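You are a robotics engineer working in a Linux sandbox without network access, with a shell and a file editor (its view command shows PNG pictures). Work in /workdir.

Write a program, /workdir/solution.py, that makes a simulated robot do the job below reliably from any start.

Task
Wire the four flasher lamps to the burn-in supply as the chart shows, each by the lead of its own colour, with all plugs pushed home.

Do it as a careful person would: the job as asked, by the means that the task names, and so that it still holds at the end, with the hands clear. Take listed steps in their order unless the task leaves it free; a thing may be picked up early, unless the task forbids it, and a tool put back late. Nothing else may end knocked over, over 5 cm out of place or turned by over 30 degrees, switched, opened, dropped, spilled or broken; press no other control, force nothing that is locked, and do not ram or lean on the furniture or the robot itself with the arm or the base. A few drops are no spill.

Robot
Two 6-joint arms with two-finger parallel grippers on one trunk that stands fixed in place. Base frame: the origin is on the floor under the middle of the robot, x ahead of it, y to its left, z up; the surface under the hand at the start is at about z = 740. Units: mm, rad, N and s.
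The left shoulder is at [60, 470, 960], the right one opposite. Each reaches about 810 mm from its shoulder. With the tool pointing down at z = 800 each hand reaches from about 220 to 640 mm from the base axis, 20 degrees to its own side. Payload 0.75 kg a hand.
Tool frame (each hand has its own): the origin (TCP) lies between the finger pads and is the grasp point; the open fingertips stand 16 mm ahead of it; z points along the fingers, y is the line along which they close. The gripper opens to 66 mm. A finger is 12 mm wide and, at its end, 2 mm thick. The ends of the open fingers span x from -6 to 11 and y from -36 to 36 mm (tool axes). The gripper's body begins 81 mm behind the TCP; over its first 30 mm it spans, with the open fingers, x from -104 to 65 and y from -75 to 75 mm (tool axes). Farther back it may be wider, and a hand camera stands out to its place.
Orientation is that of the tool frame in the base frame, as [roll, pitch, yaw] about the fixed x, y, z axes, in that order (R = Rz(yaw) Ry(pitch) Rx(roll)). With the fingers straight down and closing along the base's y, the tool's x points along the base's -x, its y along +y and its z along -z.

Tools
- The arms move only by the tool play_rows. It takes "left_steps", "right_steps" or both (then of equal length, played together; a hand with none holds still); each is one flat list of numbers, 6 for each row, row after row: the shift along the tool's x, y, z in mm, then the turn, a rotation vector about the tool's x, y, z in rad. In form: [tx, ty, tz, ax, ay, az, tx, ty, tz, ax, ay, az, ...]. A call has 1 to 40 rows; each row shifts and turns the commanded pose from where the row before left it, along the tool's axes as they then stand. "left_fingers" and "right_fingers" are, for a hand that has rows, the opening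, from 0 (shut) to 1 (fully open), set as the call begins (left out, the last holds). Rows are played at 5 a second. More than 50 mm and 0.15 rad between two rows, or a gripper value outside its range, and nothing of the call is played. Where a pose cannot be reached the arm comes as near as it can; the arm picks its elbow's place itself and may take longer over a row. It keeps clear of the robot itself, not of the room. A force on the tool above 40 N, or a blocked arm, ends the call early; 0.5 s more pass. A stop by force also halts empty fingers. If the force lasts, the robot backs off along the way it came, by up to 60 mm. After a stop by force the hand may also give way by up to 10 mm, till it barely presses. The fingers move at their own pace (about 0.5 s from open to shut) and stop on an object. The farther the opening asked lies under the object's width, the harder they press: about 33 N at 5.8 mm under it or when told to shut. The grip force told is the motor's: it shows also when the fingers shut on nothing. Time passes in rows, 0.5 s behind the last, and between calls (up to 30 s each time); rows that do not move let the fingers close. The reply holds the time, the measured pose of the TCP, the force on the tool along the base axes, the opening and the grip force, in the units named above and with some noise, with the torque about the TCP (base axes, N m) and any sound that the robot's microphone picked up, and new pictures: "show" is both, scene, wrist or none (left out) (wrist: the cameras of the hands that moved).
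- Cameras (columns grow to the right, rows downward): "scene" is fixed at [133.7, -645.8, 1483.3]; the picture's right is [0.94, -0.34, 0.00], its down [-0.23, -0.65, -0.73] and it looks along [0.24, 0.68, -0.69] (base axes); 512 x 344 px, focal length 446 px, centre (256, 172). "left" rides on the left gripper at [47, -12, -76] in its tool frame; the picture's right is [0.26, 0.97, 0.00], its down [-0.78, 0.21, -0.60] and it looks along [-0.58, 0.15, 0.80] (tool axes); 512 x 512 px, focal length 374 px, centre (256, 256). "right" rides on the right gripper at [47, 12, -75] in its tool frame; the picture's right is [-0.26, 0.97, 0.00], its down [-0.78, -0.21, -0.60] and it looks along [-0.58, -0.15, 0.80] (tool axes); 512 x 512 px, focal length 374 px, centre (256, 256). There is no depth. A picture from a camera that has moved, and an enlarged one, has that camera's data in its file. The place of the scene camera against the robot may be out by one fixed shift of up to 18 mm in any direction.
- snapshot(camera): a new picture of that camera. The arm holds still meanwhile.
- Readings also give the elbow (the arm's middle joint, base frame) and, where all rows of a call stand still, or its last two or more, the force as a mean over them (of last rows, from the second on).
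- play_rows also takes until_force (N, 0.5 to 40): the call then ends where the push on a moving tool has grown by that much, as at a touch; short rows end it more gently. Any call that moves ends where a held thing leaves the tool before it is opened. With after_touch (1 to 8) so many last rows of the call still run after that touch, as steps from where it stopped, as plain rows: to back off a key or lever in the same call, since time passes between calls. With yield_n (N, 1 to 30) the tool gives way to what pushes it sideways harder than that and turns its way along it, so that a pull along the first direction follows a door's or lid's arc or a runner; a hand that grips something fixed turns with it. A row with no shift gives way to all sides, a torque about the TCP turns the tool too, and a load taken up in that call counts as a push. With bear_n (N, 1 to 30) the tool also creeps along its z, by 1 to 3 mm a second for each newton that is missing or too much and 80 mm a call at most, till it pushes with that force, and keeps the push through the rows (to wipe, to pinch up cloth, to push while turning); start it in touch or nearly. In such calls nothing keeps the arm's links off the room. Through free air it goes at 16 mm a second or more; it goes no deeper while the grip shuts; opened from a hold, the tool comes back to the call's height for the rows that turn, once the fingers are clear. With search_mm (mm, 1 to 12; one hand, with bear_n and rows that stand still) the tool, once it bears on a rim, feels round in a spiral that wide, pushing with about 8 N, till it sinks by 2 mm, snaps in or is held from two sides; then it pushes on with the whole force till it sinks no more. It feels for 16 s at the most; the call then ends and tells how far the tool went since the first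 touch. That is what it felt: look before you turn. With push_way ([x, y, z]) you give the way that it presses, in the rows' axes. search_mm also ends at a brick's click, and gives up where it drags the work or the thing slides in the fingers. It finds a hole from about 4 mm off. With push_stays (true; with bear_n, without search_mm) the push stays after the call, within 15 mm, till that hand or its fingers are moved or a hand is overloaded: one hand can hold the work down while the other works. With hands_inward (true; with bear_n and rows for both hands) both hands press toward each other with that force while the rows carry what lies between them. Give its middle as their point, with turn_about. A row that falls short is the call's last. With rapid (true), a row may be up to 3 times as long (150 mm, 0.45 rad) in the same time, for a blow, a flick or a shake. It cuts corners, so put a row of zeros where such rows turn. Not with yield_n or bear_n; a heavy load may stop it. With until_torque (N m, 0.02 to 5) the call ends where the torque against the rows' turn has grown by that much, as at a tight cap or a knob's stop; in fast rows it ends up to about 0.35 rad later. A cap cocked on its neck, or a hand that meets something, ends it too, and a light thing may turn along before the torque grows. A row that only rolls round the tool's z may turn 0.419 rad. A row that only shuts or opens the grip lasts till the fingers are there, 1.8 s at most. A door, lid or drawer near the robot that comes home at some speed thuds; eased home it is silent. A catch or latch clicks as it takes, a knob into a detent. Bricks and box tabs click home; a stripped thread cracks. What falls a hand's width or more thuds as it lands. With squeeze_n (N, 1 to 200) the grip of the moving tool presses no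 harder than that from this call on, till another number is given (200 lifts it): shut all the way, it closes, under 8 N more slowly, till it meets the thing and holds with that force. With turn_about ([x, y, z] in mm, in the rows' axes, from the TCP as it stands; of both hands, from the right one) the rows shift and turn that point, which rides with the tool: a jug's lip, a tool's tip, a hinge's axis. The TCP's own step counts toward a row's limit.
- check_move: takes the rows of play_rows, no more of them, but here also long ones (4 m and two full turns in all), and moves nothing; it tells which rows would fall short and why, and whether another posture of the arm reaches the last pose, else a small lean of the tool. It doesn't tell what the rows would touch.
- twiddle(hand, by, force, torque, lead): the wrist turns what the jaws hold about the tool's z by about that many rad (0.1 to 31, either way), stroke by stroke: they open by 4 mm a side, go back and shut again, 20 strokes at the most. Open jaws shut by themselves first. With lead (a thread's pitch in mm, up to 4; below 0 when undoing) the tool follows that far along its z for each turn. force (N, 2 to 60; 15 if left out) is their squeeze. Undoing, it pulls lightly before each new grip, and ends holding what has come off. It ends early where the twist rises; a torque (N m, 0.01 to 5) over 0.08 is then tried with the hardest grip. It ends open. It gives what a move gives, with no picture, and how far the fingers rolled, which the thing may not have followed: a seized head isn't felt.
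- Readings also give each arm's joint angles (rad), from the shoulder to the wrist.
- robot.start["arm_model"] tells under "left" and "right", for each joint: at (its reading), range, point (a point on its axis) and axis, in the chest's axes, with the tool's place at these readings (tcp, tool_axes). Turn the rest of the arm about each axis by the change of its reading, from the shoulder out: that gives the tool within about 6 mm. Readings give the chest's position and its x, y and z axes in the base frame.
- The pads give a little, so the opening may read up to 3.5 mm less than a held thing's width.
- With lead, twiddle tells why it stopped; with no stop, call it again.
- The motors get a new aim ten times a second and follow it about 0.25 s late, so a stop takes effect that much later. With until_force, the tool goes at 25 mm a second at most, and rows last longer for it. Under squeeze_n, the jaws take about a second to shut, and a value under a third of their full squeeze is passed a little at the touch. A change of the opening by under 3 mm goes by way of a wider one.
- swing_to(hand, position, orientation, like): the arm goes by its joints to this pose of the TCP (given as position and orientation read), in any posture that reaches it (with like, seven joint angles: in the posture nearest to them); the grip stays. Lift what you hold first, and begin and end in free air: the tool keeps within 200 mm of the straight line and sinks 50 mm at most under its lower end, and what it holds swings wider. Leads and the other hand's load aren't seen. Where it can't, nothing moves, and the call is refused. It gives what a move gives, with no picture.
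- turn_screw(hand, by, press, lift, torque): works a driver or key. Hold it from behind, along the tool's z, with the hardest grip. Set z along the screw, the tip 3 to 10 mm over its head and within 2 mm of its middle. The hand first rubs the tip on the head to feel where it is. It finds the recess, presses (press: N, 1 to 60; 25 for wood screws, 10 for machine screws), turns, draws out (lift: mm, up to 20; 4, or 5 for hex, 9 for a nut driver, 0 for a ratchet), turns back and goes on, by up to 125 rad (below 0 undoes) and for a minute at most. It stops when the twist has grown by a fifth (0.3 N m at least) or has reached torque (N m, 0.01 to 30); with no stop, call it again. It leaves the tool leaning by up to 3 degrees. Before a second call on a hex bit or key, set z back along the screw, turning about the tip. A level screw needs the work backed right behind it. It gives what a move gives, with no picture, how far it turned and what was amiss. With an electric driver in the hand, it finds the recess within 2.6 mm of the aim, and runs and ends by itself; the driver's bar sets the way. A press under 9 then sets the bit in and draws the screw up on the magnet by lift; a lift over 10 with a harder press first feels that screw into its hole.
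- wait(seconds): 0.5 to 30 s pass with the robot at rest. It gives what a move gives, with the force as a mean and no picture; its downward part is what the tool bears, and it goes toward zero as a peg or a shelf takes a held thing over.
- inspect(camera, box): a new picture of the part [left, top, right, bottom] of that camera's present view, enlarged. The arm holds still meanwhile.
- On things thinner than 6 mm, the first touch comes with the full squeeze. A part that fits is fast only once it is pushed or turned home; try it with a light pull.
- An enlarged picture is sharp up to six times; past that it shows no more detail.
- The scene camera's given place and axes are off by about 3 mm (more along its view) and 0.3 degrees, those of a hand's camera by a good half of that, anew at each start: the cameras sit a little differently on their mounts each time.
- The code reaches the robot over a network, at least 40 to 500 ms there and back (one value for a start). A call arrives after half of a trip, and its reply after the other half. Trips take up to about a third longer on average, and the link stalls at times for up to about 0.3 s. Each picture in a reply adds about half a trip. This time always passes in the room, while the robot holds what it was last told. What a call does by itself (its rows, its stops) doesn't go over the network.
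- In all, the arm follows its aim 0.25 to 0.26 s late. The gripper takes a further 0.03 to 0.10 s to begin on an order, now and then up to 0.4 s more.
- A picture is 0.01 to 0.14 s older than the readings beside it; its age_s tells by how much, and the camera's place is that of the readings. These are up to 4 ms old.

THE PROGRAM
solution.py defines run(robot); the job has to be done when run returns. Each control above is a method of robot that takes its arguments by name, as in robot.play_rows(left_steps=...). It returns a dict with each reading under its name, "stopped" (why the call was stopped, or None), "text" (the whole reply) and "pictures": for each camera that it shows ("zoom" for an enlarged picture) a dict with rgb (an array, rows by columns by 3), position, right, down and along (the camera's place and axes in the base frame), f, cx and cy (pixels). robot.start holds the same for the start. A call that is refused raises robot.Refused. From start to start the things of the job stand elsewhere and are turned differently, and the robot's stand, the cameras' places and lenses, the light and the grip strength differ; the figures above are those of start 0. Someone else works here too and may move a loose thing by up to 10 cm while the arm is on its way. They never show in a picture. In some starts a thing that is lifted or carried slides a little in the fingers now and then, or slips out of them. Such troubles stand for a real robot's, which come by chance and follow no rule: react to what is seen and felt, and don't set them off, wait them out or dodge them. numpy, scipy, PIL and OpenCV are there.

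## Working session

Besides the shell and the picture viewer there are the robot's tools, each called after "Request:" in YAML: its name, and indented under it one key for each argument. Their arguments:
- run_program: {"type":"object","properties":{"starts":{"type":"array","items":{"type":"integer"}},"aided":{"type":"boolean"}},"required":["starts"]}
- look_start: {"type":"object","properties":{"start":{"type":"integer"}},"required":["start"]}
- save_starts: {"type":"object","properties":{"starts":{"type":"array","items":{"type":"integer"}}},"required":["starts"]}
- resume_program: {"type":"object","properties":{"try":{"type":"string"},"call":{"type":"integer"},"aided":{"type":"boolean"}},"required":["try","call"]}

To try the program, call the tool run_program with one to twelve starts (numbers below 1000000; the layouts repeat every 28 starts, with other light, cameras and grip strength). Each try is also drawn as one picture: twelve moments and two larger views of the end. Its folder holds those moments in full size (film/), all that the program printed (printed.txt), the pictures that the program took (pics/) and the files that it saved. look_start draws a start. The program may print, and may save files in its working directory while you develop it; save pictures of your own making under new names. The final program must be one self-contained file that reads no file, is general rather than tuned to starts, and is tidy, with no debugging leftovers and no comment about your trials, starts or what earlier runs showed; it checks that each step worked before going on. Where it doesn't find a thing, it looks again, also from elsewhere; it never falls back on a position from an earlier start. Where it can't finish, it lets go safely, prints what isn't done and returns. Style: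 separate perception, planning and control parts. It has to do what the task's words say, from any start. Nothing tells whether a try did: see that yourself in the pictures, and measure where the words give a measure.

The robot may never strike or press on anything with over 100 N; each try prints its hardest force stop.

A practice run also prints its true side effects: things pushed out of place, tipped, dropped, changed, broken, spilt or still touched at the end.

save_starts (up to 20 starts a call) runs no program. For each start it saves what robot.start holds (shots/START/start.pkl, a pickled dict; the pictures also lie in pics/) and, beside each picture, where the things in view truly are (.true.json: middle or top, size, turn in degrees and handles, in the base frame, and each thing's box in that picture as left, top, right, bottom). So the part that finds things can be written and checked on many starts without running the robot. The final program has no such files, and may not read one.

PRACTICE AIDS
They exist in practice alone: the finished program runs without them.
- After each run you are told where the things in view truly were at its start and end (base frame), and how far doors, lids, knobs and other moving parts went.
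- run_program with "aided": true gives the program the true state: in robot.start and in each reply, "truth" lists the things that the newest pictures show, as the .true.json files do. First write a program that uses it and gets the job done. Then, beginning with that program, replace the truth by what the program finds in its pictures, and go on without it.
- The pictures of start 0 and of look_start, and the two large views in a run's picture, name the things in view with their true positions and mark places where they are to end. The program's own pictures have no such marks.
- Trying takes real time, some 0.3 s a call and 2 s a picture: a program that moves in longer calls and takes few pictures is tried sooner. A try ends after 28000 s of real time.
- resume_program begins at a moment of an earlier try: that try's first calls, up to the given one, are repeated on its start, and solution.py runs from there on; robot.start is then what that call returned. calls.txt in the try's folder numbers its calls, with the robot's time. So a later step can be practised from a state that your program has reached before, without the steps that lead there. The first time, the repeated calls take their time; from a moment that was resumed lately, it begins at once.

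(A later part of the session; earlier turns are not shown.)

```bash
cd /workdir && cat src/n_skills.py
```

```text
# ======================================================================================
# Control: the steps of the job
# ======================================================================================

def survey(arms):
    """Calibrates both arms on pictures of the bench, finds the sockets and reads the chart.

    From then on the arms move in the bench frame. Returns the sockets.
    """
    models = {side: arm.model for side, arm in arms.items()}
    views, supply = [], []
    for arm in arms.values():
        retire(arm)
    for attempt in range(5):
        for side, arm in arms.items():
            sign = 1 if side == "left" else -1
            if supply:
                sights = [(np.mean(supply, 0) + [10, sign * 200, 20], (200, 260, 320), 2),
                          (np.mean(supply, 0) + [20, 0, 30], (190, 250, 310), 3)]
            else:
                sights = [([580, sign * 60 * attempt, TABLE_GUESS + 70], (340, 400, 460), 5)]
            for target, distances, count in sights:
                taken = [arm.lookout] + [view.q for view in views if view.side == side]
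                views += arm.tour(viewpoints(arm.model, side, target, distances, count, taken))
            retire(arm)
            arm.gains[:] = white_gains([view.rgb for view in views if view.side == side])
        for view in views:
            view.layers.clear()
        points, fits = calibrate(models, views, feature_tracks(views))
        views_used = [view for view, count in zip(views, fits) if count >= 20]
        supply, lamps = find_front(views_used, points)
        log('survey', len(points), fits.astype(int), len(supply), list(lamps))
        if len(lamps) == 4 and min(sum(view.side == side for view in views_used) for side in SIDES) >= 7:
            bench = bench_frame(supply, lamps)
            order = read_chart(views_used, bench)
            if order:
                for model in models.values():
                    model.base = bench.inv()
                return [Socket(kind, colour, bench.to_local(point)) for colour, supply_point in zip(order, supply)
                        for kind, point in (("supply", supply_point), ("lamp", lamps[colour]))]
    raise Failed("the supply, the four lamps and the chart were not all found")


BODY_WIDTHS = (9.0, 14.2)    # what the opening reads on a plug
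SQUARE_WIDTH = 11.85    # over this, the plug is askew, held by two of its edges, or it is not alone in the fingers
DOUBLE_WIDTHS = (4.6, 8.0)    # what the opening reads on two cables side by side
LEAST_WIDTH = 0.8    # under this, the fingers hold not even a cable


class Misjudged(Failed):
    """A close look showed that a hold chosen from afar won't do, for either hand."""


class NotThere(Misjudged):
    """A close look did not show a lead where the look from afar had shown it."""


def aim_closely(arm, plug, hold, opening, insist):
    """Looks from just above a hold. Unless it insists, it leaves a lead that has another on top.

    Returns the plug's pose if the hold is on its body, the tool pose that takes it with the open fingers set aside
    from a neighbour, and whether there is such a neighbour.
    """
    view = arm.zoom(hold.place.p, 80)
    if hold.on_body:
        pose, share = fit_lying_plug([view], plug.colour, plug.pose.shifted(max(0, PLUG_HALF - plug.pose.p[2]) * UP))
        place = place_on(pose, GRIP_BACK) if share > 0.4 else None
        half = np.abs(BODY_POINTS @ pose.R.T @ heading(pose.yaw + np.pi / 2)).max()
        log('hover', share, plug.pose.to_local(pose.p), pose.p[2], log_rot(pose.R.T @ rot_z(pose.yaw)) * 57.3)
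    else:
        pose, place, half = None, find_cable(view, plug.colour, hold.place), 4.0
        log('hover cable', place and hold.place.to_local(place.p))
    keep('hover', view, pose)
    if place is None:
        raise NotThere(f"the {plug.colour} lead is not where it was seen")
    room = np.array(elbow_room(view, plug.colour, place, pose))
    if room.min() < half / 2 and not insist:
        raise Misjudged(f"another lead lies on the {plug.colour} one")
    from_right, from_left = np.maximum(opening / 2 + 3.5 - room, 0)
    play = max(0.0, opening / 2 - half - 0.8)
    log('room', room, float(np.clip(from_right - from_left, -play, play)))
    aside = Pose([0, np.clip(from_right - from_left, -play, play), 0])
    return pose, place * aside * hold.place.inv() * hold.tool, from_right + from_left > 0


def come_down(arm, tool, opening, to_table):
    """Lowers the open hand to a pose. Fingers that lean and have to reach the table close in as they go."""
    dip = to_table * abs(tool.R[2, 1]) * opening / 2
    arm.move(tool.shifted(18 * UP), opening=opening, step=15.0)
    arm.move(tool.shifted((9 + dip) * UP))
    arm.move(tool.shifted(dip * UP), step=5.0, within=9.0)
    if dip > 1:
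        arm.move(tool.shifted(dip / 2 * UP), opening=opening / 2, rest=2)
    if np.linalg.norm(arm.pose.p - tool.p - (1.2 + dip / 2) * to_table * UP) > 2:
        log('again', arm.pose.p - tool.p)
        arm.move(tool, within=6.5)
    log('miss', arm.pose.p - tool.p, round(dip, 1))


def pick_up(arm, plug, hold, planner):
    """Takes a lead by a hold and lifts it. Returns the plug's pose in the tool frame."""
    opening, insist = 24 if hold.on_body else 16, planner.failures[hold.name] >= 2
    roomy = min(planner.clearance(hold.tool.shifted(height * UP), 40) for height in (48, 70, 95)) > 3
    arm.move(hold.tool.shifted(HAND_LIFT * UP), hold.tool.shifted(48 * UP), opening=40 if roomy else opening, rest=2)
    pose, tool, crowded = aim_closely(arm, plug, hold, opening, insist)
    come_down(arm, tool, opening, not hold.on_body)
    width = arm.grip(0)
    log('grip', width)
    if hold.on_body:
        square = np.abs(tool.R[:, 1] @ pose.R[:, 1:]).max() > np.cos(0.2)
        fits = BODY_WIDTHS[0] < width < (SQUARE_WIDTH if square and crowded and not insist else BODY_WIDTHS[1])
    else:
        doubled = hold.back > PLUG_BOOT and DOUBLE_WIDTHS[0] < width < DOUBLE_WIDTHS[1]
        fits = LEAST_WIDTH < width < BODY_WIDTHS[1] and not doubled
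    if not fits:
        raise Failed(f"the fingers shut to {width:.1f} mm, which is not the {plug.colour} lead alone")
    held = held_by(arm.pose, pose) if hold.on_body else hold.held
    shift = planner.way_up(hold, arm.pose)
    arm.move(arm.pose.shifted(12 * UP), arm.pose.shifted(shift * [0.5, 0.5, 0.4]), arm.pose.shifted(shift), step=14.0)
    check_hold(arm, BODY_WIDTHS[0] if hold.on_body else LEAST_WIDTH)
    return held


def check_hold(arm, least):
    if arm.width < least:
        raise Failed(f"the lead slipped in the {arm.side} hand")


def lay_down(arm, spot, held):
    """Brings what the hand holds to a pose on the table, and lets go there.

    A plug that hangs by its cable is drawn backward on its way down, so that it lies stretched out.
    """
    tool = spot * held.inv()
    ahead = spot.R[:, 0] * (arm.width < BODY_WIDTHS[0]) * DRAW_BACK
    arm.move(tool.shifted((CARRY_HEIGHT - PLUG_HALF) * UP + ahead), step=22.0)
    check_hold(arm, LEAST_WIDTH)
    arm.move(tool.shifted(14 * UP + ahead / 2), step=15.0)
    arm.move(tool.shifted(2 * UP), step=6.0)
    arm.grip(22)
    arm.move(tool.shifted(30 * UP), tool.shifted(HAND_LIFT * UP))


def put_back(arm, plug, held, planner):
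    """Lays a plug that is still in the fingers back where it was taken from, if the hand can get there."""
    spot = place_on(plug.pose, 0)
    if BODY_WIDTHS[0] < arm.width < BODY_WIDTHS[1] and planner.table_cost(arm.side, spot * held.inv(), 24) < np.inf:
        with suppress(Failed):
            arm.move(arm.pose.shifted([min(0, -75 - arm.pose.p[0]), 0, 0]), step=12.0)
            lay_down(arm, spot, held)


def let_go(arm):
    """Lays down what the hand still holds, away from the sockets, and raises the hand."""
    with suppress(Failed):
        if arm.pose.p[2] > 35 and LEAST_WIDTH < arm.width < BODY_WIDTHS[1]:
            arm.move(arm.pose.shifted([min(0, -AIRBORNE - 25 - arm.pose.p[0]), 0, 0]), step=12.0)
            height = 28 if arm.width > BODY_WIDTHS[0] else 50
            arm.move(arm.pose.shifted(min(0, height - arm.pose.p[2]) * UP), step=8.0)
    with suppress(Failed):
        arm.grip(max(arm.width, 20))
        arm.move(arm.pose.shifted(max(0, HAND_LIFT - arm.pose.p[2]) * UP), step=20.0)


def retire(arm):
    """Takes the hand to its lookout; if something stops it, it lets go, rises and tries again."""
    for _ in range(2):
        with suppress(Failed):
            return arm.withdraw()
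        let_go(arm)
    arm.withdraw()


def shake_off(arm):
    """Lowers a hand that has a lead hanging on it close to the table, and works the lead loose there."""
    low = mirrored(arm.side, -160, 170, 55, -0.6, 0.2)
    with suppress(Failed):
        arm.move(low.shifted(80 * UP), low)
        arm.grip(0)
        arm.grip(arm.FULL_OPENING)
        for shift in (20 * low.R[:, 1], 20 * UP):
            arm.move(*[low.shifted(2 * shift), low] * 5, step=45.0)
        arm.move(low.shifted(80 * UP))
    retire(arm)


class Insertion:
    """Guides a plug in the hand into its socket, by the hand's camera and then by feel."""

    VIEW_GAP = 15.0    # from this far before the socket, its rim shows beyond the plug
    LEAST_DEPTH = -1.4    # a plug that is home shows no farther out than this

    def __init__(self, arm, socket, held, planner):
        self.arm, self.socket, self.held, self.planner = arm, socket, held, planner
        self.hole, self.roll = socket.point.copy(), 0.0
        self.proved, self.repeats = False, 0    # whether the plug held when tried, and how often it was taken again
        self.depths = []    # how deep the plug has shown at each look since it was let go

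    @property
    def tip(self):
        """Where the pin's tip is, from the middle of the socket's mouth."""
        return (self.arm.pose * self.held).to_world(PIN_TIP) - self.hole

    @property
    def shortfall(self):
        """By how much the plug shows farther out than it did when it was home."""
        return max(np.mean(sorted(self.depths)[-2:]), self.LEAST_DEPTH) - self.depths[-1] if self.depths else 0.0

    def tool_at(self, depth, y=0.0, z=0.0):
        return Pose(self.hole + [depth - PIN, y, z], rot_x(self.roll)) * self.held.inv()

    def choose_roll(self):
        self.roll, cost = self.planner.way_in(self.arm.side, self.held, self.socket)
        if cost == np.inf:
            raise Failed(f"the plug lies so in the hand that it can't go into {self.socket}")

    def sight(self):
        """Comes up to the socket and measures both it and the plug in one picture. False if they need a new look."""
        arm = self.arm
        _, y, z = rot_x(self.roll)[:, 1] * (-3 if arm.side == "left" else 3)
        arm.move(self.tool_at(-38, y, z + 5), step=15.0, within=12.0)
        arm.move(self.tool_at(-self.VIEW_GAP, y, z), step=8.0, within=9.0, rest=2)
        check_hold(arm, BODY_WIDTHS[0])
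        view = arm.zoom((arm.pose * self.held).to_world([-3, 0, 0]), 62)
        pose, share = fit_held_plug(view, self.socket.colour, arm.pose * self.held, askew=arm.width > SQUARE_WIDTH)
        hole = find_socket(view, self.socket, self.hole)
        change = (arm.pose * self.held).inv() * pose
        log('sight', round(share, 2), change.p, log_rot(change.R) * 57.3, 'hole', None if hole is None else hole - self.socket.point, 'roll', round(self.roll, 2))
        keep('sight', view, pose, hole)
        if share < 0.4:
            raise Failed(f"the {self.socket.colour} plug does not show between the fingers")
        self.held = arm.pose.inv() * pose
        if np.linalg.norm(change.to_world(PIN_TIP) - PIN_TIP) > 5.5:
            self.choose_roll()
            return False
        if hole is not None:
            self.hole = hole
        return True

    def push(self, force, depth, aside):
        """Aims the pin's tip at a depth and pushes with a force, or until stopped. True if the plug snaps home."""
        tool = self.tool_at(depth, *aside)
        with suppress(Failed):
            self.arm.press(tool, (tool * self.held).to_world(PIN_TIP), [force, 0, 0])
        log('   push', force, self.tip, round(self.arm.force[0]), self.arm.heard)
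        return "snap" in self.arm.heard

    def drive(self, aside):
        """Pushes harder step by step, for as long as the pin goes straight in. True once it has snapped home."""
        start = self.tip[1:]
        for force, least in ((6, -np.inf), (10, 0.3), (13, 0.8), (17, 2.5)):
            depth, *here = self.tip
            if not least < depth < PIN + 4 or np.linalg.norm(here - start) > 3.2:
                break
            if self.push(force, depth + 1.5, here if depth > 2.5 else aside):
                return True
        return False

    def enter(self, aside):
        for depth in (-9, -5, -2):
            self.arm.move(self.tool_at(depth, *aside), within=6.0)
        log('   before', self.tip)
        return self.push(2, 2.5, aside) or self.drive(aside)

    def prove(self):
        """Tries the plug with a light pull and, if it holds, pushes it against its seat once more. True if so."""
        depth, *here = self.tip
        self.push(-4, depth - 0.5, here)
        self.proved = self.tip[0] > depth - 4 and "pop" not in self.arm.heard
        if self.proved:
            self.push(15, depth + 1, here)
            self.push(0, self.tip[0] - 0.3, here)
            self.socket.filled, self.socket.roll, self.depths = True, self.roll, []
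        return self.proved

    def back_out(self):
        for _ in range(6):
            depth, *here = self.tip
            if depth > 1:
                self.push(-5, depth - 3, here)

    def release(self):
        self.arm.grip(19)
        self.arm.move(self.arm.pose.nudged([0, 0, -22, 0, 0, 0]), step=8.0)
        self.arm.move(self.arm.pose.shifted([-30, 0, 70]))

    def run(self):
        self.choose_roll()
        self.arm.move(self.tool_at(-70, 0, CARRY_HEIGHT - SOCKET_HEIGHT), step=22.0)
        for aside in ((0, 0), (0, 0), (0, 0), (0, 1.3), (0, -1.3), (1.3, 0), (-1.3, 0)):
            if not self.sight():
                continue
            if self.enter(aside) and self.prove():
                return self.release()
            if self.tip[0] < 2.5:
                self.hole[0] += np.clip(self.tip[0], -2, 2)
            self.back_out()
        raise Failed(f"the plug would not go into {self.socket}")

    def repeat(self, arm, held):
        """Takes the plug again where it stands in the socket, and pushes it home."""
        self.arm, self.held, self.hole = arm, held, self.socket.point.copy()
        self.repeats += 1
        self.choose_roll()
        tool = self.tool_at(PIN - 1 - np.clip(self.shortfall, 0, 6))
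        arm.move(tool.nudged([0, 0, -22, 0, 0, 0]).shifted([-30, 0, 70]), opening=21)
        arm.move(tool.nudged([0, 0, -22, 0, 0, 0]), tool.nudged([0, 0, -6, 0, 0, 0]), step=10.0, within=10.0)
        arm.move(tool, within=7.0)
        for _ in range(2 if BODY_WIDTHS[0] < arm.grip(0) < BODY_WIDTHS[1] else 0):
            self.drive((0, 0))
            if self.prove():
                break
        self.release()
```

```bash
cd /workdir && cat src/y_job.py
```

```text
# ======================================================================================
# Control: the job
# ======================================================================================

class Job:
    """Looks at the table, makes the next move, and looks again, until all plugs are home."""

    MOST_MOVES, MOST_SHAKES, MOST_REPEATS = 70, 20, 3

    def __init__(self, robot):
        self.arms = {side: Arm(robot, side) for side in SIDES}
        self.sockets, self.planner, self.overviews = [], None, {}
        self.insertions = {}    # the last one for each socket
        self.phantoms = []    # plugs that were not there at a close look
        self.shakes = 0

    @property
    def open_sockets(self):
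        return [socket for socket in self.sockets if not socket.filled]

    def doubted(self, slack):
        """The insertions whose plug is in, but is not known to hold or shows more than so many mm too far out."""
        return [insertion for socket, insertion in self.insertions.items()
                if socket.filled and (not insertion.proved or insertion.shortfall > slack)]

    def prepare(self):
        self.sockets = survey(self.arms)
        models = {side: arm.model for side, arm in self.arms.items()}
        self.planner = Planner(models, self.sockets)
        self.overviews = overviews(models, [arm.look() for arm in self.arms.values()])

    def pictures(self, closely):
        """The bay from the lookouts and the overviews, or else from nearer and from other sides."""
        views = []
        for side, arm in self.arms.items():
            if closely:
                target = np.array([-120, 90 if side == "left" else -90, 0])
                views += arm.tour(viewpoints(arm.model, side, target, (230, 280), 2, [arm.lookout]))
            else:
                views += [arm.look(), *arm.tour(self.overviews[side])]
            retire(arm)
        return views

    def check_sockets(self, views):
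        """Notes which sockets have a plug in them, and how deep it sits; a tug on its lead may draw it out."""
        for socket, insertion in self.insertions.items():
            share = shows_plug(views, socket)
            log('socket', socket.colour, socket.kind, share) if socket.filled != (share > 0.5) or 0.2 < share < 0.9 else 0
            if socket.filled and share < 0.3:
                print(f"The plug has come out of {socket}.")
                insertion.proved = False
            socket.filled = share >= (0.3 if socket.filled else 0.85)
            if socket.filled and (depth := plug_depth(views, socket)) is not None:
                insertion.depths.append(depth)
        log('depths', ' '.join(f'{s.colour[0]}{s.kind[0]} {i.depths[-1]:.1f}({i.shortfall:.1f})' for s, i in self.insertions.items() if s.filled and i.depths))

    def find_plugs(self, table):
        plugs = []
        for colour in dict.fromkeys(socket.colour for socket in self.open_sockets):
            seated = [socket for socket in self.sockets if socket.colour == colour and socket.filled]
            plugs += table.plugs(colour, seated, self.phantoms)
        return plugs

    def look(self, closely):
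        """The table and the loose plugs on it. If one doesn't show, it looks again from nearer."""
        views = self.pictures(False)
        for side, arm in self.arms.items():
            while self.shakes < self.MOST_SHAKES and hangs_on_hand([v for v in views if v.side == side], self.sockets):
                print(f"A lead hangs on the {side} hand.")
                self.shakes += 1
                shake_off(arm)
                views = self.pictures(False)
        self.check_sockets(views)
        table = Table(views, self.sockets)
        plugs = self.find_plugs(table)
        if closely or sum(plug.share > 0 for plug in plugs) < len(self.open_sockets):
            table = Table(views + self.pictures(True), self.sockets)
            plugs = self.find_plugs(table)
        return table, plugs

    def plug_in(self, arm, move, held):
        insertion = self.insertions[move.socket] = Insertion(arm, move.socket, held, self.planner)
        try:
            insertion.run()
        except Failed:
            put_back(arm, move.plug, insertion.held, self.planner)
            raise

    def make(self, move):
        arm, colour = self.arms[move.hold.side], move.plug.colour
        try:
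            held = pick_up(arm, move.plug, move.hold, self.planner)
            if move.socket:
                self.plug_in(arm, move, held)
            else:
                lay_down(arm, move.goal, held)
            self.planner.forget_failures(colour)
            self.phantoms = [plug for plug in self.phantoms if plug.colour != colour]
        except Failed as trouble:
            print(f"Trying again, as {trouble}.")
            self.planner.note_failure(move.hold, SIDES if isinstance(trouble, Misjudged) else [arm.side])
            if isinstance(trouble, NotThere) and move.hold.on_body:
                self.phantoms.append(move.plug)
            let_go(arm)
        retire(arm)

    def secure(self, insertion):
        print(f"Pushing the plug in {insertion.socket} home once more.")
        side, held = self.planner.way_back(insertion.socket)
        try:
            insertion.repeat(self.arms[side], held)
        except Failed as trouble:
            print(f"Trying again, as {trouble}.")
            let_go(self.arms[side])
        retire(self.arms[side])

    def wire(self):
        stuck = 0
        for _ in range(self.MOST_MOVES):
            table, plugs = self.look(closely=stuck > 0)
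            loose = [insertion for insertion in self.doubted(2.0 if self.open_sockets else 0.8)
                     if insertion.repeats < self.MOST_REPEATS]
            move = None if loose else self.planner.next_move(plugs, table)
            note_table(self, table, plugs, move)
            if loose:
                self.secure(loose[0])
            elif move:
                stuck = 0
                self.make(move)
            elif self.open_sockets and stuck < 3:
                stuck, self.phantoms = stuck + 1, []
            else:
                return
        self.check_sockets(self.pictures(False))

    def run(self):
        try:
            self.prepare()
            checkpoint(self)
            self.wire()
        except Failed as trouble:
            print(f"Giving up, as {trouble}.")
            for arm in self.arms.values():
                let_go(arm)
                with suppress(Failed):
                    arm.withdraw()
        self.report()

    def report(self):
        for socket in self.open_sockets:
            print(f"Not done: there is no plug in {socket}.")
        for insertion in self.doubted(1.5):
            print(f"Not done: the plug in {insertion.socket} may not be home.")
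        if not self.sockets:
            print("Not done: no lamp is wired.")
        elif not self.open_sockets and not self.doubted(1.5):
            print("All four lamps are wired, and all eight plugs are home.")


def run(robot):
    Job(robot).run()
```

```bash
cd /workdir && cat src/a_base.py src/b_calib.py src/c_colour.py && cat t_tri2.py t_survey.py
```

```text
"""Wire four flasher lamps to the burn-in supply as the chart shows.

Perception  calibrates both arms from their hand cameras, reads the chart, and finds sockets and plugs.
Planning    picks the next plug, the hand and the way to hold it.
Control     moves the soft arms under feedback, grasps, plugs in and checks every step.

Units are mm, rad, N and s. The survey works in the robot's base frame. All later steps work in the bench frame,
which lies on the table under the middle of the supply's front, with x into the supply and z up.
"""
import copy
import itertools
from collections import Counter
from contextlib import suppress
from dataclasses import dataclass

import cv2
import numpy as np
from scipy import ndimage, sparse
from scipy.spatial.transform import Rotation

SIDES = ("left", "right")
COLOURS = ("red", "yellow", "green", "blue")
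UP = np.array([0.0, 0.0, 1.0])
TABLE_GUESS = 740.0    # the table's height in the base frame as the task gives it; the survey measures it


# ======================================================================================
# Geometry and kinematics
# ======================================================================================

def unit(v):
    v = np.asarray(v, float)
    return v / np.linalg.norm(v, axis=-1, keepdims=True)


def wrap(angle):
    return (angle + np.pi) % (2 * np.pi) - np.pi


def rot_x(a):
    c, s = np.cos(a), np.sin(a)
    return np.array([[1, 0, 0], [0, c, -s], [0, s, c]])


def rot_y(a):
    c, s = np.cos(a), np.sin(a)
    return np.array([[c, 0, s], [0, 1, 0], [-s, 0, c]])


def rot_z(a):
    c, s = np.cos(a), np.sin(a)
    return np.array([[c, -s, 0], [s, c, 0], [0, 0, 1]])


def exp_rot(v):
    return Rotation.from_rotvec(v).as_matrix()


def log_rot(m):
    return Rotation.from_matrix(m).as_rotvec()


def heading(yaw):
    return np.array([np.cos(yaw), np.sin(yaw), 0.0])


class Pose:
    """A rigid frame: origin p and axes (the columns of R)."""

    def __init__(self, p=(0, 0, 0), R=None):
        self.p = np.array(p, float)
        self.R = np.eye(3) if R is None else np.array(R, float)

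    def __mul__(self, other):
        return Pose(self.p + self.R @ other.p, self.R @ other.R)

    def inv(self):
        return Pose(-self.R.T @ self.p, self.R.T)

    def to_world(self, points):
        return np.asarray(points, float) @ self.R.T + self.p

    def to_local(self, points):
        return (np.asarray(points, float) - self.p) @ self.R

    def shifted(self, by):
        return Pose(self.p + by, self.R)

    def nudged(self, twist):
        """This frame shifted along and turned about its own axes."""
        return self * Pose(twist[:3], exp_rot(twist[3:6]))

    @property
    def yaw(self):
        return float(np.arctan2(self.R[1, 0], self.R[0, 0]))


def tool_axes(yaw, tilt, roll=0.0):
    """Fingers down and tilted forward toward the heading yaw, then rolled about that heading."""
    return rot_z(yaw) @ rot_x(roll) @ rot_y(-tilt) @ np.diag([-1.0, 1.0, -1.0])


class Kinematics:
    """One arm: base turn, shoulder, elbow and a spherical wrist, sized from the robot's own arm model."""

    JOINTS = [0, 1, 3, 4, 5, 6]
    FRAME_EDGE = (171.0, 819.0)    # the robot's frame fills the room behind this x and under this z

    def __init__(self, model, chest):
        points, axes = np.array(model["point"])[self.JOINTS], np.array(model["axis"])[self.JOINTS]
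        self.limits = np.array(model["range"])[self.JOINTS]
        self.sense = np.sign(axes[0, 2])
        self.shoulder = points[1] + np.round(chest)
        forearm = points[4] - points[2]
        self.upper = np.linalg.norm(points[2] - points[1])
        self.fore = np.linalg.norm(forearm)
        self.hand = np.linalg.norm(np.array(model["tcp"]) - points[4])
        self.crank = model["at"][3] - np.arccos(unit(points[2] - points[1]) @ unit(forearm))

    def chain(self, q):
        """The tool pose, with a point on each joint's axis and that axis."""
        s = self.sense
        turn = rot_z(s * q[0])
        fore = turn @ rot_y(q[1] + q[2])
        bend = fore @ rot_z(s * q[3]) @ rot_y(q[4])
        elbow = self.shoulder + self.upper * (turn @ rot_y(q[1] + self.crank))[:, 2]
        wrist = elbow + self.fore * fore[:, 2]
        points = np.array([self.shoulder, self.shoulder, elbow, wrist, wrist, wrist])
        axes = np.array([s * UP, turn[:, 1], turn[:, 1], s * fore[:, 2], bend[:, 1], s * bend[:, 2]])
        return Pose(wrist + self.hand * bend[:, 2], bend @ rot_z(s * q[5])), points, axes

    def forward(self, q):
        return self.chain(q)[0]

    def jacobian(self, q, point=None):
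        tool, points, axes = self.chain(q)
        return np.vstack([np.cross(axes, (tool.p if point is None else point) - points).T, axes.T])

    def inverse(self, pose):
        """Joint angles with the elbow up and the wrist bent forward; None if the pose is too far."""
        w = pose.p - self.hand * pose.R[:, 2] - self.shoulder
        cosine = (w @ w - self.upper ** 2 - self.fore ** 2) / (2 * self.upper * self.fore)
        if abs(cosine) >= 1:
            return None
        bend, azimuth = np.arccos(cosine), np.arctan2(w[1], w[0])
        lean = np.arctan2(np.hypot(w[0], w[1]), w[2]) - np.arctan2(
            self.fore * np.sin(bend), self.upper + self.fore * cosine)
        m = (rot_z(azimuth) @ rot_y(lean + bend)).T @ pose.R
        s = self.sense
        return np.array([s * azimuth, lean - self.crank, bend + self.crank, s * np.arctan2(m[1, 2], m[0, 2]),
                         np.arccos(np.clip(m[2, 2], -1, 1)), s * np.arctan2(m[2, 1], -m[2, 0])])

    def margin(self, q):
        """How far a posture stays from joint ends, a stretched elbow and a straight wrist; below 0 is unfit."""
        if q is None:
            return -1.0
        low = np.maximum(self.limits[:, 0] + 0.08, [-np.inf, -0.9, self.crank + 0.4, -1.5, 0.3, -np.inf])
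        high = np.minimum(self.limits[:, 1] - 0.08, [np.inf, np.inf, 2.65, 1.5, 2.0, np.inf])
        return float(min((q - low).min(), (high - q).min()))

    def frame_gap(self, q):
        """How far the hand stays from the robot's own frame."""
        beyond = self.forward(q).to_world(OPEN_HAND)[:, ::2] - self.FRAME_EDGE
        return float(np.linalg.norm(np.maximum(beyond, 0), axis=1).min())


def box_points(xs, ys, zs, pitch=14.0):
    """A lattice that fills a box, given by the ends of its sides."""
    lines = [np.linspace(low, high, int((high - low) / pitch) + 2) for low, high in (xs, ys, zs)]
    return np.array(list(itertools.product(*lines)))


FINGER_OUTLINE = np.array([    # z in the tool frame; the finger's back and front there; its inner and outer side
    [16, 9, -6, 0, 2], [8, 10, -9, 0, 6], [0, 11, -12, 0, 9], [-12, 13, -17, 1, 15], [-25, 16, -22, 2, 22],
    [-38, 21, -27, 3, 26], [-50, 24, -31, 3, 28], [-72, 16, -26, 4, 28]])
PALM_POINTS = np.vstack([box_points((-28, 16), (-75, 75), (-98, -74)), box_points((-108, -30), (-28, 28), (-135, -97)),
                         box_points((30, 64), (-24, 24), (-92, -70))])


def finger_points(opening, sign):
    """Points along the edges of one finger, in the tool frame."""
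    return np.array([(x, sign * (opening / 2 + y), z) for z, back, front, inner, outer in FINGER_OUTLINE
                     for x in (back, (back + front) / 2, front) for y in (inner, outer)])


def hand_points(opening):
    return np.vstack([finger_points(opening, 1), finger_points(opening, -1), PALM_POINTS])


OPEN_HAND = hand_points(66)


# ======================================================================================
# Perception: pictures and calibration
# ======================================================================================

def sample(image, pixels):
    return ndimage.map_coordinates(image, [pixels[..., 1], pixels[..., 0]], order=1, mode="nearest")


def pose_of(picture):
    axes = np.array([picture["right"], picture["down"], picture["along"]]).T
    return Pose(picture["position"], Rotation.from_matrix(axes).as_matrix())


class View:
    """A picture of a hand camera, with the joint readings it was taken at and that camera's white balance."""

    def __init__(self, picture, side, q, gains):
        self.rgb, self.side, self.q, self.gains = picture["rgb"], side, q, gains
        self.f = float(picture["f"])
        self.centre = np.array([picture["cx"], picture["cy"]], float) - 0.5
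        self.pose = pose_of(picture)
        self.layers = {}
        self.clear = np.ones(self.rgb.shape[:2], np.uint8)

    @property
    def grey(self):
        return self.rgb.mean(2, dtype=np.float32) / 255

    @property
    def hsv(self):
        if "hsv" not in self.layers:
            balanced = (self.rgb * (self.gains / 255)).astype(np.float32)
            self.layers["hsv"] = cv2.cvtColor(cv2.GaussianBlur(balanced, (0, 0), 0.6), cv2.COLOR_RGB2HSV)
        return self.layers["hsv"]

    def colour(self, name):
        if name not in self.layers:
            self.layers[name] = colour_share(self.hsv, name)
        return self.layers[name]

    def drape(self, points, *images):
        """Where a grid of points shows clear of the fingers, and what these images hold there."""
        u, v = np.moveaxis(self.project(points).astype(np.float32), -1, 0)
        shown = (cv2.remap(self.clear, u, v, cv2.INTER_NEAREST) > 0) & (self.depth(points) > 20)
        return shown, *(cv2.remap(image, u, v, cv2.INTER_LINEAR, borderMode=cv2.BORDER_REPLICATE) for image in images)

    def sharpness(self, points, normal):
        """Pixels per square mm on a surface through these points."""
        offset = self.pose.p - points
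        return self.f ** 2 * np.maximum(offset @ normal, 0) / np.maximum(self.depth(points), 20) ** 3

    def project(self, points):
        local = self.pose.to_local(points)
        return self.centre + self.f * local[..., :2] / np.maximum(local[..., 2:], 1e-3)

    def depth(self, points):
        return self.pose.to_local(points)[..., 2]

    def frames(self, points):
        pixels = self.project(points)
        return (self.depth(points) > 20) & np.all((pixels >= 2) & (pixels <= len(self.rgb) - 3), axis=-1)

    def sees(self, points):
        return self.frames(points) & (sample(self.clear, self.project(points)) > 0)

    def hide(self, points):
        """Marks the outline of these points as not showing what lies behind them."""
        self.clear &= 1 - silhouette(self, points)

    def rays(self, pixels):
        flat = (np.asarray(pixels, float) - self.centre) / self.f
        return unit(np.concatenate([flat, np.ones_like(flat[..., :1])], -1) @ self.pose.R.T)


def silhouette(view, points):
    """A mask of the pixels inside the outline of these points."""
    mask, points = np.zeros_like(view.clear), points[view.depth(points) > 8]
    if len(points):
        cv2.fillConvexPoly(mask, cv2.convexHull(np.int32(np.clip(view.project(points), -3e4, 3e4))), 1)
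    return mask


def intersect_rays(origins, rays):
    """The point nearest to all rays, and how well their spread fixes it."""
    across = np.eye(3) - rays[:, :, None] * rays[:, None, :]
    normal = across.sum(0)
    point = np.linalg.solve(normal + 1e-9 * np.eye(3), np.einsum("nij,nj->i", across, origins))
    return point, np.linalg.eigvalsh(normal)[0] / len(rays)


class ArmModel:
    """Maps motor readings to true poses: an offset for each joint and a small error of the camera's mount.

    The poses are in the frame in which the robot's base has the pose self.base.
    """

    def __init__(self, kinematics, mount):
        self.kin, self.mount = kinematics, mount
        self.errors = np.zeros(12)
        self.base = Pose()

    def tool(self, q):
        return self.base * self.kin.forward(q + self.errors[:6])

    def camera(self, q):
        return (self.tool(q) * self.mount).nudged(self.errors[6:])

    def joints_for(self, tool):
        """The readings at which the tool truly has this pose; None if it is out of reach."""
        q = self.kin.inverse(self.base.inv() * tool)
        return None if q is None else q - self.errors[:6]

    def margin(self, tool):
        """The posture's margin for this pose, with each 60 mm that the hand has to spare at the frame as a rad."""
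        q = self.joints_for(tool)
        margin = self.kin.margin(q)
        near_frame = margin > 0 and self.base.to_local(tool.p)[0] < self.kin.FRAME_EDGE[0] + 150
        return min(margin, (self.kin.frame_gap(q) - 10) / 60) if near_frame else margin

    def torques(self, q, point, force):
        """The joint torques, in N m, with which a point of the hand pushes with this force."""
        return self.kin.jacobian(q + self.errors[:6], self.base.to_local(point))[:3].T @ (force @ self.base.R) / 1000


def feature_tracks(views):
    """Points of the room seen in three or more views, each as {view index: pixel}."""
    sift = cv2.SIFT_create(900, contrastThreshold=0.02)
    features = []
    for view in views:
        grey = cv2.normalize(cv2.cvtColor(view.rgb, cv2.COLOR_RGB2GRAY), None, 0, 255, cv2.NORM_MINMAX)
        keys, words = sift.detectAndCompute(grey, view.clear)
        words = np.zeros((0, 128), np.float32) if words is None else words
        features.append((np.array([k.pt for k in keys]).reshape(-1, 2) - 0.25,
                         np.sqrt(words / (words.sum(1, keepdims=True) + 1e-6))))
    links = []
    for i, j in itertools.combinations(range(len(views)), 2):
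        (pixels_i, words_i), (pixels_j, words_j) = features[i], features[j]
        if min(len(words_i), len(words_j)) < 20:
            continue
        distance = np.sqrt(np.maximum(2 - 2 * words_i @ words_j.T, 0))
        best, two = distance.argmin(1), np.partition(distance, 1, axis=1)
        a = np.flatnonzero((two[:, 0] < 0.75 * two[:, 1]) & (distance.argmin(0)[best] == np.arange(len(best))))
        b = best[a]
        if len(a) < 18:
            continue
        _, fits = cv2.findEssentialMat((pixels_i[a] - views[i].centre) / views[i].f,
                                       (pixels_j[b] - views[j].centre) / views[j].f,
                                       np.eye(3), cv2.USAC_MAGSAC, 0.999, 0.8 / views[i].f)
        if fits is not None and fits.sum() >= 14:
            links += [(distance[m, n], (i, m), (j, n)) for m, n in zip(a[fits.ravel() > 0], b[fits.ravel() > 0])]
    track_of = {}
    for _, a, b in sorted(links):
        first, second = track_of.setdefault(a, dict([a])), track_of.setdefault(b, dict([b]))
        if first is not second and not first.keys() & second.keys():
            first.update(second)
            track_of.update((member, first) for member in second.items())
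    tracks = {id(track): track for track in track_of.values() if len(track) >= 3}
    return [{i: features[i][0][m] for i, m in track.items()} for track in tracks.values()]


def calibrate(models, views, tracks):
    """Bundle adjustment of both arm models.

    Sets each model's errors and each view's pose. Returns the points of the room,
    and for each view the number of points that fit it.
    """
    points, rows = [], []
    for track in tracks:
        origins = np.array([views[i].pose.p for i in track])
        rays = np.array([views[i].rays(pixel) for i, pixel in track.items()])
        point, spread = intersect_rays(origins, rays)
        if spread > 0.004 and np.all(np.sum(unit(point - origins) * rays, 1) > np.cos(0.16)):
            rows += [(i, len(points), *((pixel - views[i].centre) / views[i].f)) for i, pixel in track.items()]
            points.append(point)
    if len(points) < 30:
        return np.zeros((0, 3)), np.zeros(len(views))
    points, rows = np.array(points), np.array(rows)
    cam, pt, seen = rows[:, 0].astype(int), rows[:, 1].astype(int), rows[:, 2:]
    arm = np.array([SIDES.index(view.side) for view in views])
    f = views[0].f

    # Unknowns: 12 errors per arm, and a small play of each view.
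    prior = np.concatenate([np.tile([0.02, 0.01, 0.02, 0.08, 0.05, 0.08, 4, 4, 4, 0.004, 0.004, 0.004], 2),
                            np.tile([0.3, 0.3, 0.3, 0.001, 0.001, 0.001], len(views))]) / 0.4
    size = len(prior)
    x = np.concatenate([models[side].errors for side in SIDES] + [np.zeros(size - 24)])
    columns = np.hstack([12 * arm[cam, None] + np.arange(12), 24 + 6 * cam[:, None] + np.arange(6),
                         size + 3 * pt[:, None] + np.arange(3)])
    for step in range(28):
        for k, side in enumerate(SIDES):
            models[side].errors = x[12 * k:12 * k + 12].copy()
        by_joint = []
        for i, view in enumerate(views):
            model = models[view.side]
            view.pose = model.camera(view.q).nudged(x[24 + 6 * i:30 + 6 * i])
            jac = model.kin.jacobian(view.q + model.errors[:6], view.pose.p)
            by_joint.append(np.vstack([view.pose.R.T @ jac[:3], view.pose.R.T @ jac[3:]]))
        axes = np.array([view.pose.R for view in views])[cam]
        local = np.einsum("nji,nj->ni", axes, points[pt] - np.array([view.pose.p for view in views])[cam])
        local[:, 2] = np.maximum(local[:, 2], 20)
        flat = local[:, :2] / local[:, 2:]
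        error = f * (flat - seen)
        miss = np.linalg.norm(error, axis=1)
        weight = 1 / np.sqrt(1 + (miss / max(0.5, 25 * 0.75 ** step)) ** 2)
        by_local = np.concatenate([np.broadcast_to(np.eye(2), (len(cam), 2, 2)), -flat[:, :, None]], 2)
        by_local = by_local * (f / local[:, 2])[:, None, None]
        by_view = np.concatenate([-by_local, np.cross(by_local, local[:, None, :])], 2)
        blocks = np.concatenate([by_view @ np.array(by_joint)[cam], by_view, by_view,
                                 by_local @ axes.transpose(0, 2, 1)], 2) * weight[:, None, None]
        jac = sparse.csr_matrix((blocks.ravel(), (np.repeat(np.arange(2 * len(cam)), 21),
                                                  np.repeat(columns, 2, 0).ravel())))
        normal, slope = (jac.T @ jac).tocsr(), -jac.T @ (error * weight[:, None]).ravel()
        own = (normal[size:, size:] + 1e-4 * sparse.eye(points.size)).tobsr((3, 3))
        own_inverse = sparse.bsr_matrix((np.linalg.inv(own.data), own.indices, own.indptr), own.shape).tocsr()
        coupling = normal[:size, size:]
        reduced = (normal[:size, :size] - coupling @ own_inverse @ coupling.T).toarray() + np.diag(prior ** -2)
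        change = np.linalg.solve(reduced, slope[:size] - x / prior ** 2 - coupling @ (own_inverse @ slope[size:]))
        points += (own_inverse @ (slope[size:] - coupling.T @ change)).reshape(-1, 3)
        x += change
    fits = miss < 1.0
    return points[np.bincount(pt, fits) >= 3], np.bincount(cam, fits, len(views))


HUES = {"red": (0, 20), "yellow": (48, 20), "green": (135, 38), "blue": (222, 22)}    # middle and half-width, degrees


def white_gains(pictures):
    """Channel gains that make the brightest unclipped surface, the chart's paper, white."""
    pixels = np.concatenate([rgb[::4, ::4].reshape(-1, 3) for rgb in pictures]).astype(float)
    pixels = pixels[pixels.max(1) < 250]
    paper = np.median(pixels[pixels.min(1) >= np.percentile(pixels.min(1), 94)], 0)
    return (paper.mean() / paper).astype(np.float32)


def colour_share(hsv, colour):
    """From 0 to 1, how surely each pixel shows a lead's colour."""
    middle, half = HUES[colour]
    off = np.abs((hsv[..., 0] - middle + 180) % 360 - 180)
    strength = hsv[..., 1] * hsv[..., 2] / (hsv[..., 2] + 0.05)
    return np.clip((half + 6 - off) / 12, 0, 1) * np.clip((strength - 0.22) / 0.36, 0, 1)


from t_survey import *
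def focus(views,bench,s):
    best=(None,-1)
    st=np.arange(16,-16,-.5)
    for dx in np.arange(-6,6.1,1):
        grid=upright_grid(bench*Pose(s.point+[dx,0,0]),st,st)
        (g,),_=mosaic(views,grid,-bench.R[:,0],lambda v:[v.grey])
        p,sc=peak(socket_likeness(g,s.kind,.5),grid,np.linalg.norm(grid-grid[32,32],axis=-1)<10)
        if sc>best[1]: best=(bench.to_local(p),sc)
    return best
def tri(views,bench,s):
    O=[];R=[];W=[]
    st=np.arange(16,-16,-.4); grid=upright_grid(bench*Pose(s.point),st,st)
    for v in views:
        shown,g=v.drape(grid,v.grey); sh=v.sharpness(grid,-bench.R[:,0]).mean()
        if sh<0.3: continue
        p,sc=peak(socket_likeness(g,s.kind,.4),grid,ndimage.minimum_filter(shown,25))
        if sc>(.55 if s.kind=='lamp' else .85): O.append(bench.to_local(v.pose.p)); R.append(unit(bench.to_local(p)-O[-1]))
    if not O: return s.point,0
    O,R=np.array(O),np.array(R); w=np.ones(len(O)); A=np.eye(3)-R[:,:,None]*R[:,None,:]
    for it in range(6):
        N=(A*w[:,None,None]).sum(0)+np.diag([.15,1e-4,1e-4]); P=np.linalg.solve(N,np.einsum('n,nij,nj->i',w,A,O)+np.diag([.15,1e-4,1e-4])@s.point)
        w=1/(1+np.sum(np.cross(P-O,R)**2,1))
    return P,len(O)
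E=[]
for run in sys.argv[1:]:
    run=os.path.basename(run)
    views,models,bench,sockets=survey_views(run); holes={}
    for f in sorted(glob.glob(f'runs/{run}/k0[0-6]*_sight.pkl')):
        v,pose,hole=pickle.load(open(f,'rb')); s=min(sockets,key=lambda s:np.linalg.norm(s.point-pose.p))
        if hole is None:
            st=np.arange(16,-16,-.15); grid=upright_grid(Pose(s.point),st,st); hole,sc=peak(socket_likeness(v.drape(grid,v.grey)[1],s.kind,.15),grid,np.linalg.norm(grid-s.point,axis=-1)<10)
            if sc<.6 or s.kind=='supply': continue
        holes.setdefault(s,hole)
    row=run
    for s,h in holes.items():
        if s.kind=='lamp':
            t,n=tri(views,bench,s); e=(np.linalg.norm((s.point-h)[1:]),np.linalg.norm((t-h)[1:]),t[0]); E.append(e); row+=f' | {s.colour[0]} {e[0]:.1f} tri {e[1]:.1f} x{t[0]:+.1f} n{n}'
    print(row,flush=True)
E=np.array(E); print(np.sqrt((E**2).mean(0)),E.max(0))
import dev,core,glob,json,os; from dev import *
core.log=lambda *a:None
def survey_views(run):
    cks=sorted(glob.glob(f'runs/{run}/ck_*.pkl'),key=lambda f:int(f.split('_')[-1][:-4])); n=int(cks[0].split('_')[-1][:-4])
    st,rest,start=pickle.load(open(cks[0],'rb')); views=[]
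    count=len([l for l in open(f'runs/{run}/log.txt') if l.startswith('survey')][-1].split('[')[1].split(']')[0].split())
    for f in sorted(glob.glob(f'runs/{run}/pics/*.json')):
        k,side=os.path.basename(f)[:-5].split('_')
        if int(k)==0 or side not in SIDES: continue
        if len(views)==count: break
        d=json.load(open(f)); d['rgb']=np.array(Image.open(f[:-5]+'.png').convert('RGB')); m=st[side]['model']
        q=m.kin.inverse(pose_of(d)*m.mount.inv()); v=View(d,side,q,st[side]['gains'])
        base=m.base; m.base=Pose(); v.pose=m.camera(q)
        for sign,shift in itertools.product((1,-1),((2,0,2),(-2,-2,2))): v.hide(m.tool(q).to_world(finger_points(66,sign)+np.multiply(shift,[1,sign,1])))
        m.base=base; views.append(v)
    models={s:st[s]['model'] for s in SIDES}; bench=models['left'].base.inv()
    for m in models.values(): m.base=Pose()
    return views,models,bench,rest['sockets']
if __name__=='__main__':
    views,models,bench,sockets=survey_views(sys.argv[1]); print(len(views))
    points,fits=calibrate(models,views,feature_tracks(views)); print(fits)
    used=[v for v,c in zip(views,fits) if c>=20]
    supply,lamps=find_front(used,points); print(bench.to_local(supply),{c:bench.to_local(p) for c,p in lamps.items()})
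    ims=[];lab=[]
    grid=upright_grid(bench,np.arange(295,215,-.5),np.arange(70,-10,-.5))
    (g,),_=mosaic(used,grid,-bench.R[:,0],lambda v:[v.grey]); r=socket_likeness(g,'lamp',.5)
    ims+=[np.uint8(np.dstack([g*255]*3)),np.uint8(np.dstack([r.clip(0,1)*255]*3))]; lab+=['mosaic','ring %.2f'%r.max()]
    for i,v in enumerate(used):
        shown,im=v.drape(grid,v.rgb)
        if shown.mean()>.3: ims.append(im*shown[...,None]); lab.append(f'{i} {v.side[0]} {v.sharpness(grid,-bench.R[:,0]).mean():.2f}')
    save(ims,5,240,flip=False,labels=lab)
```

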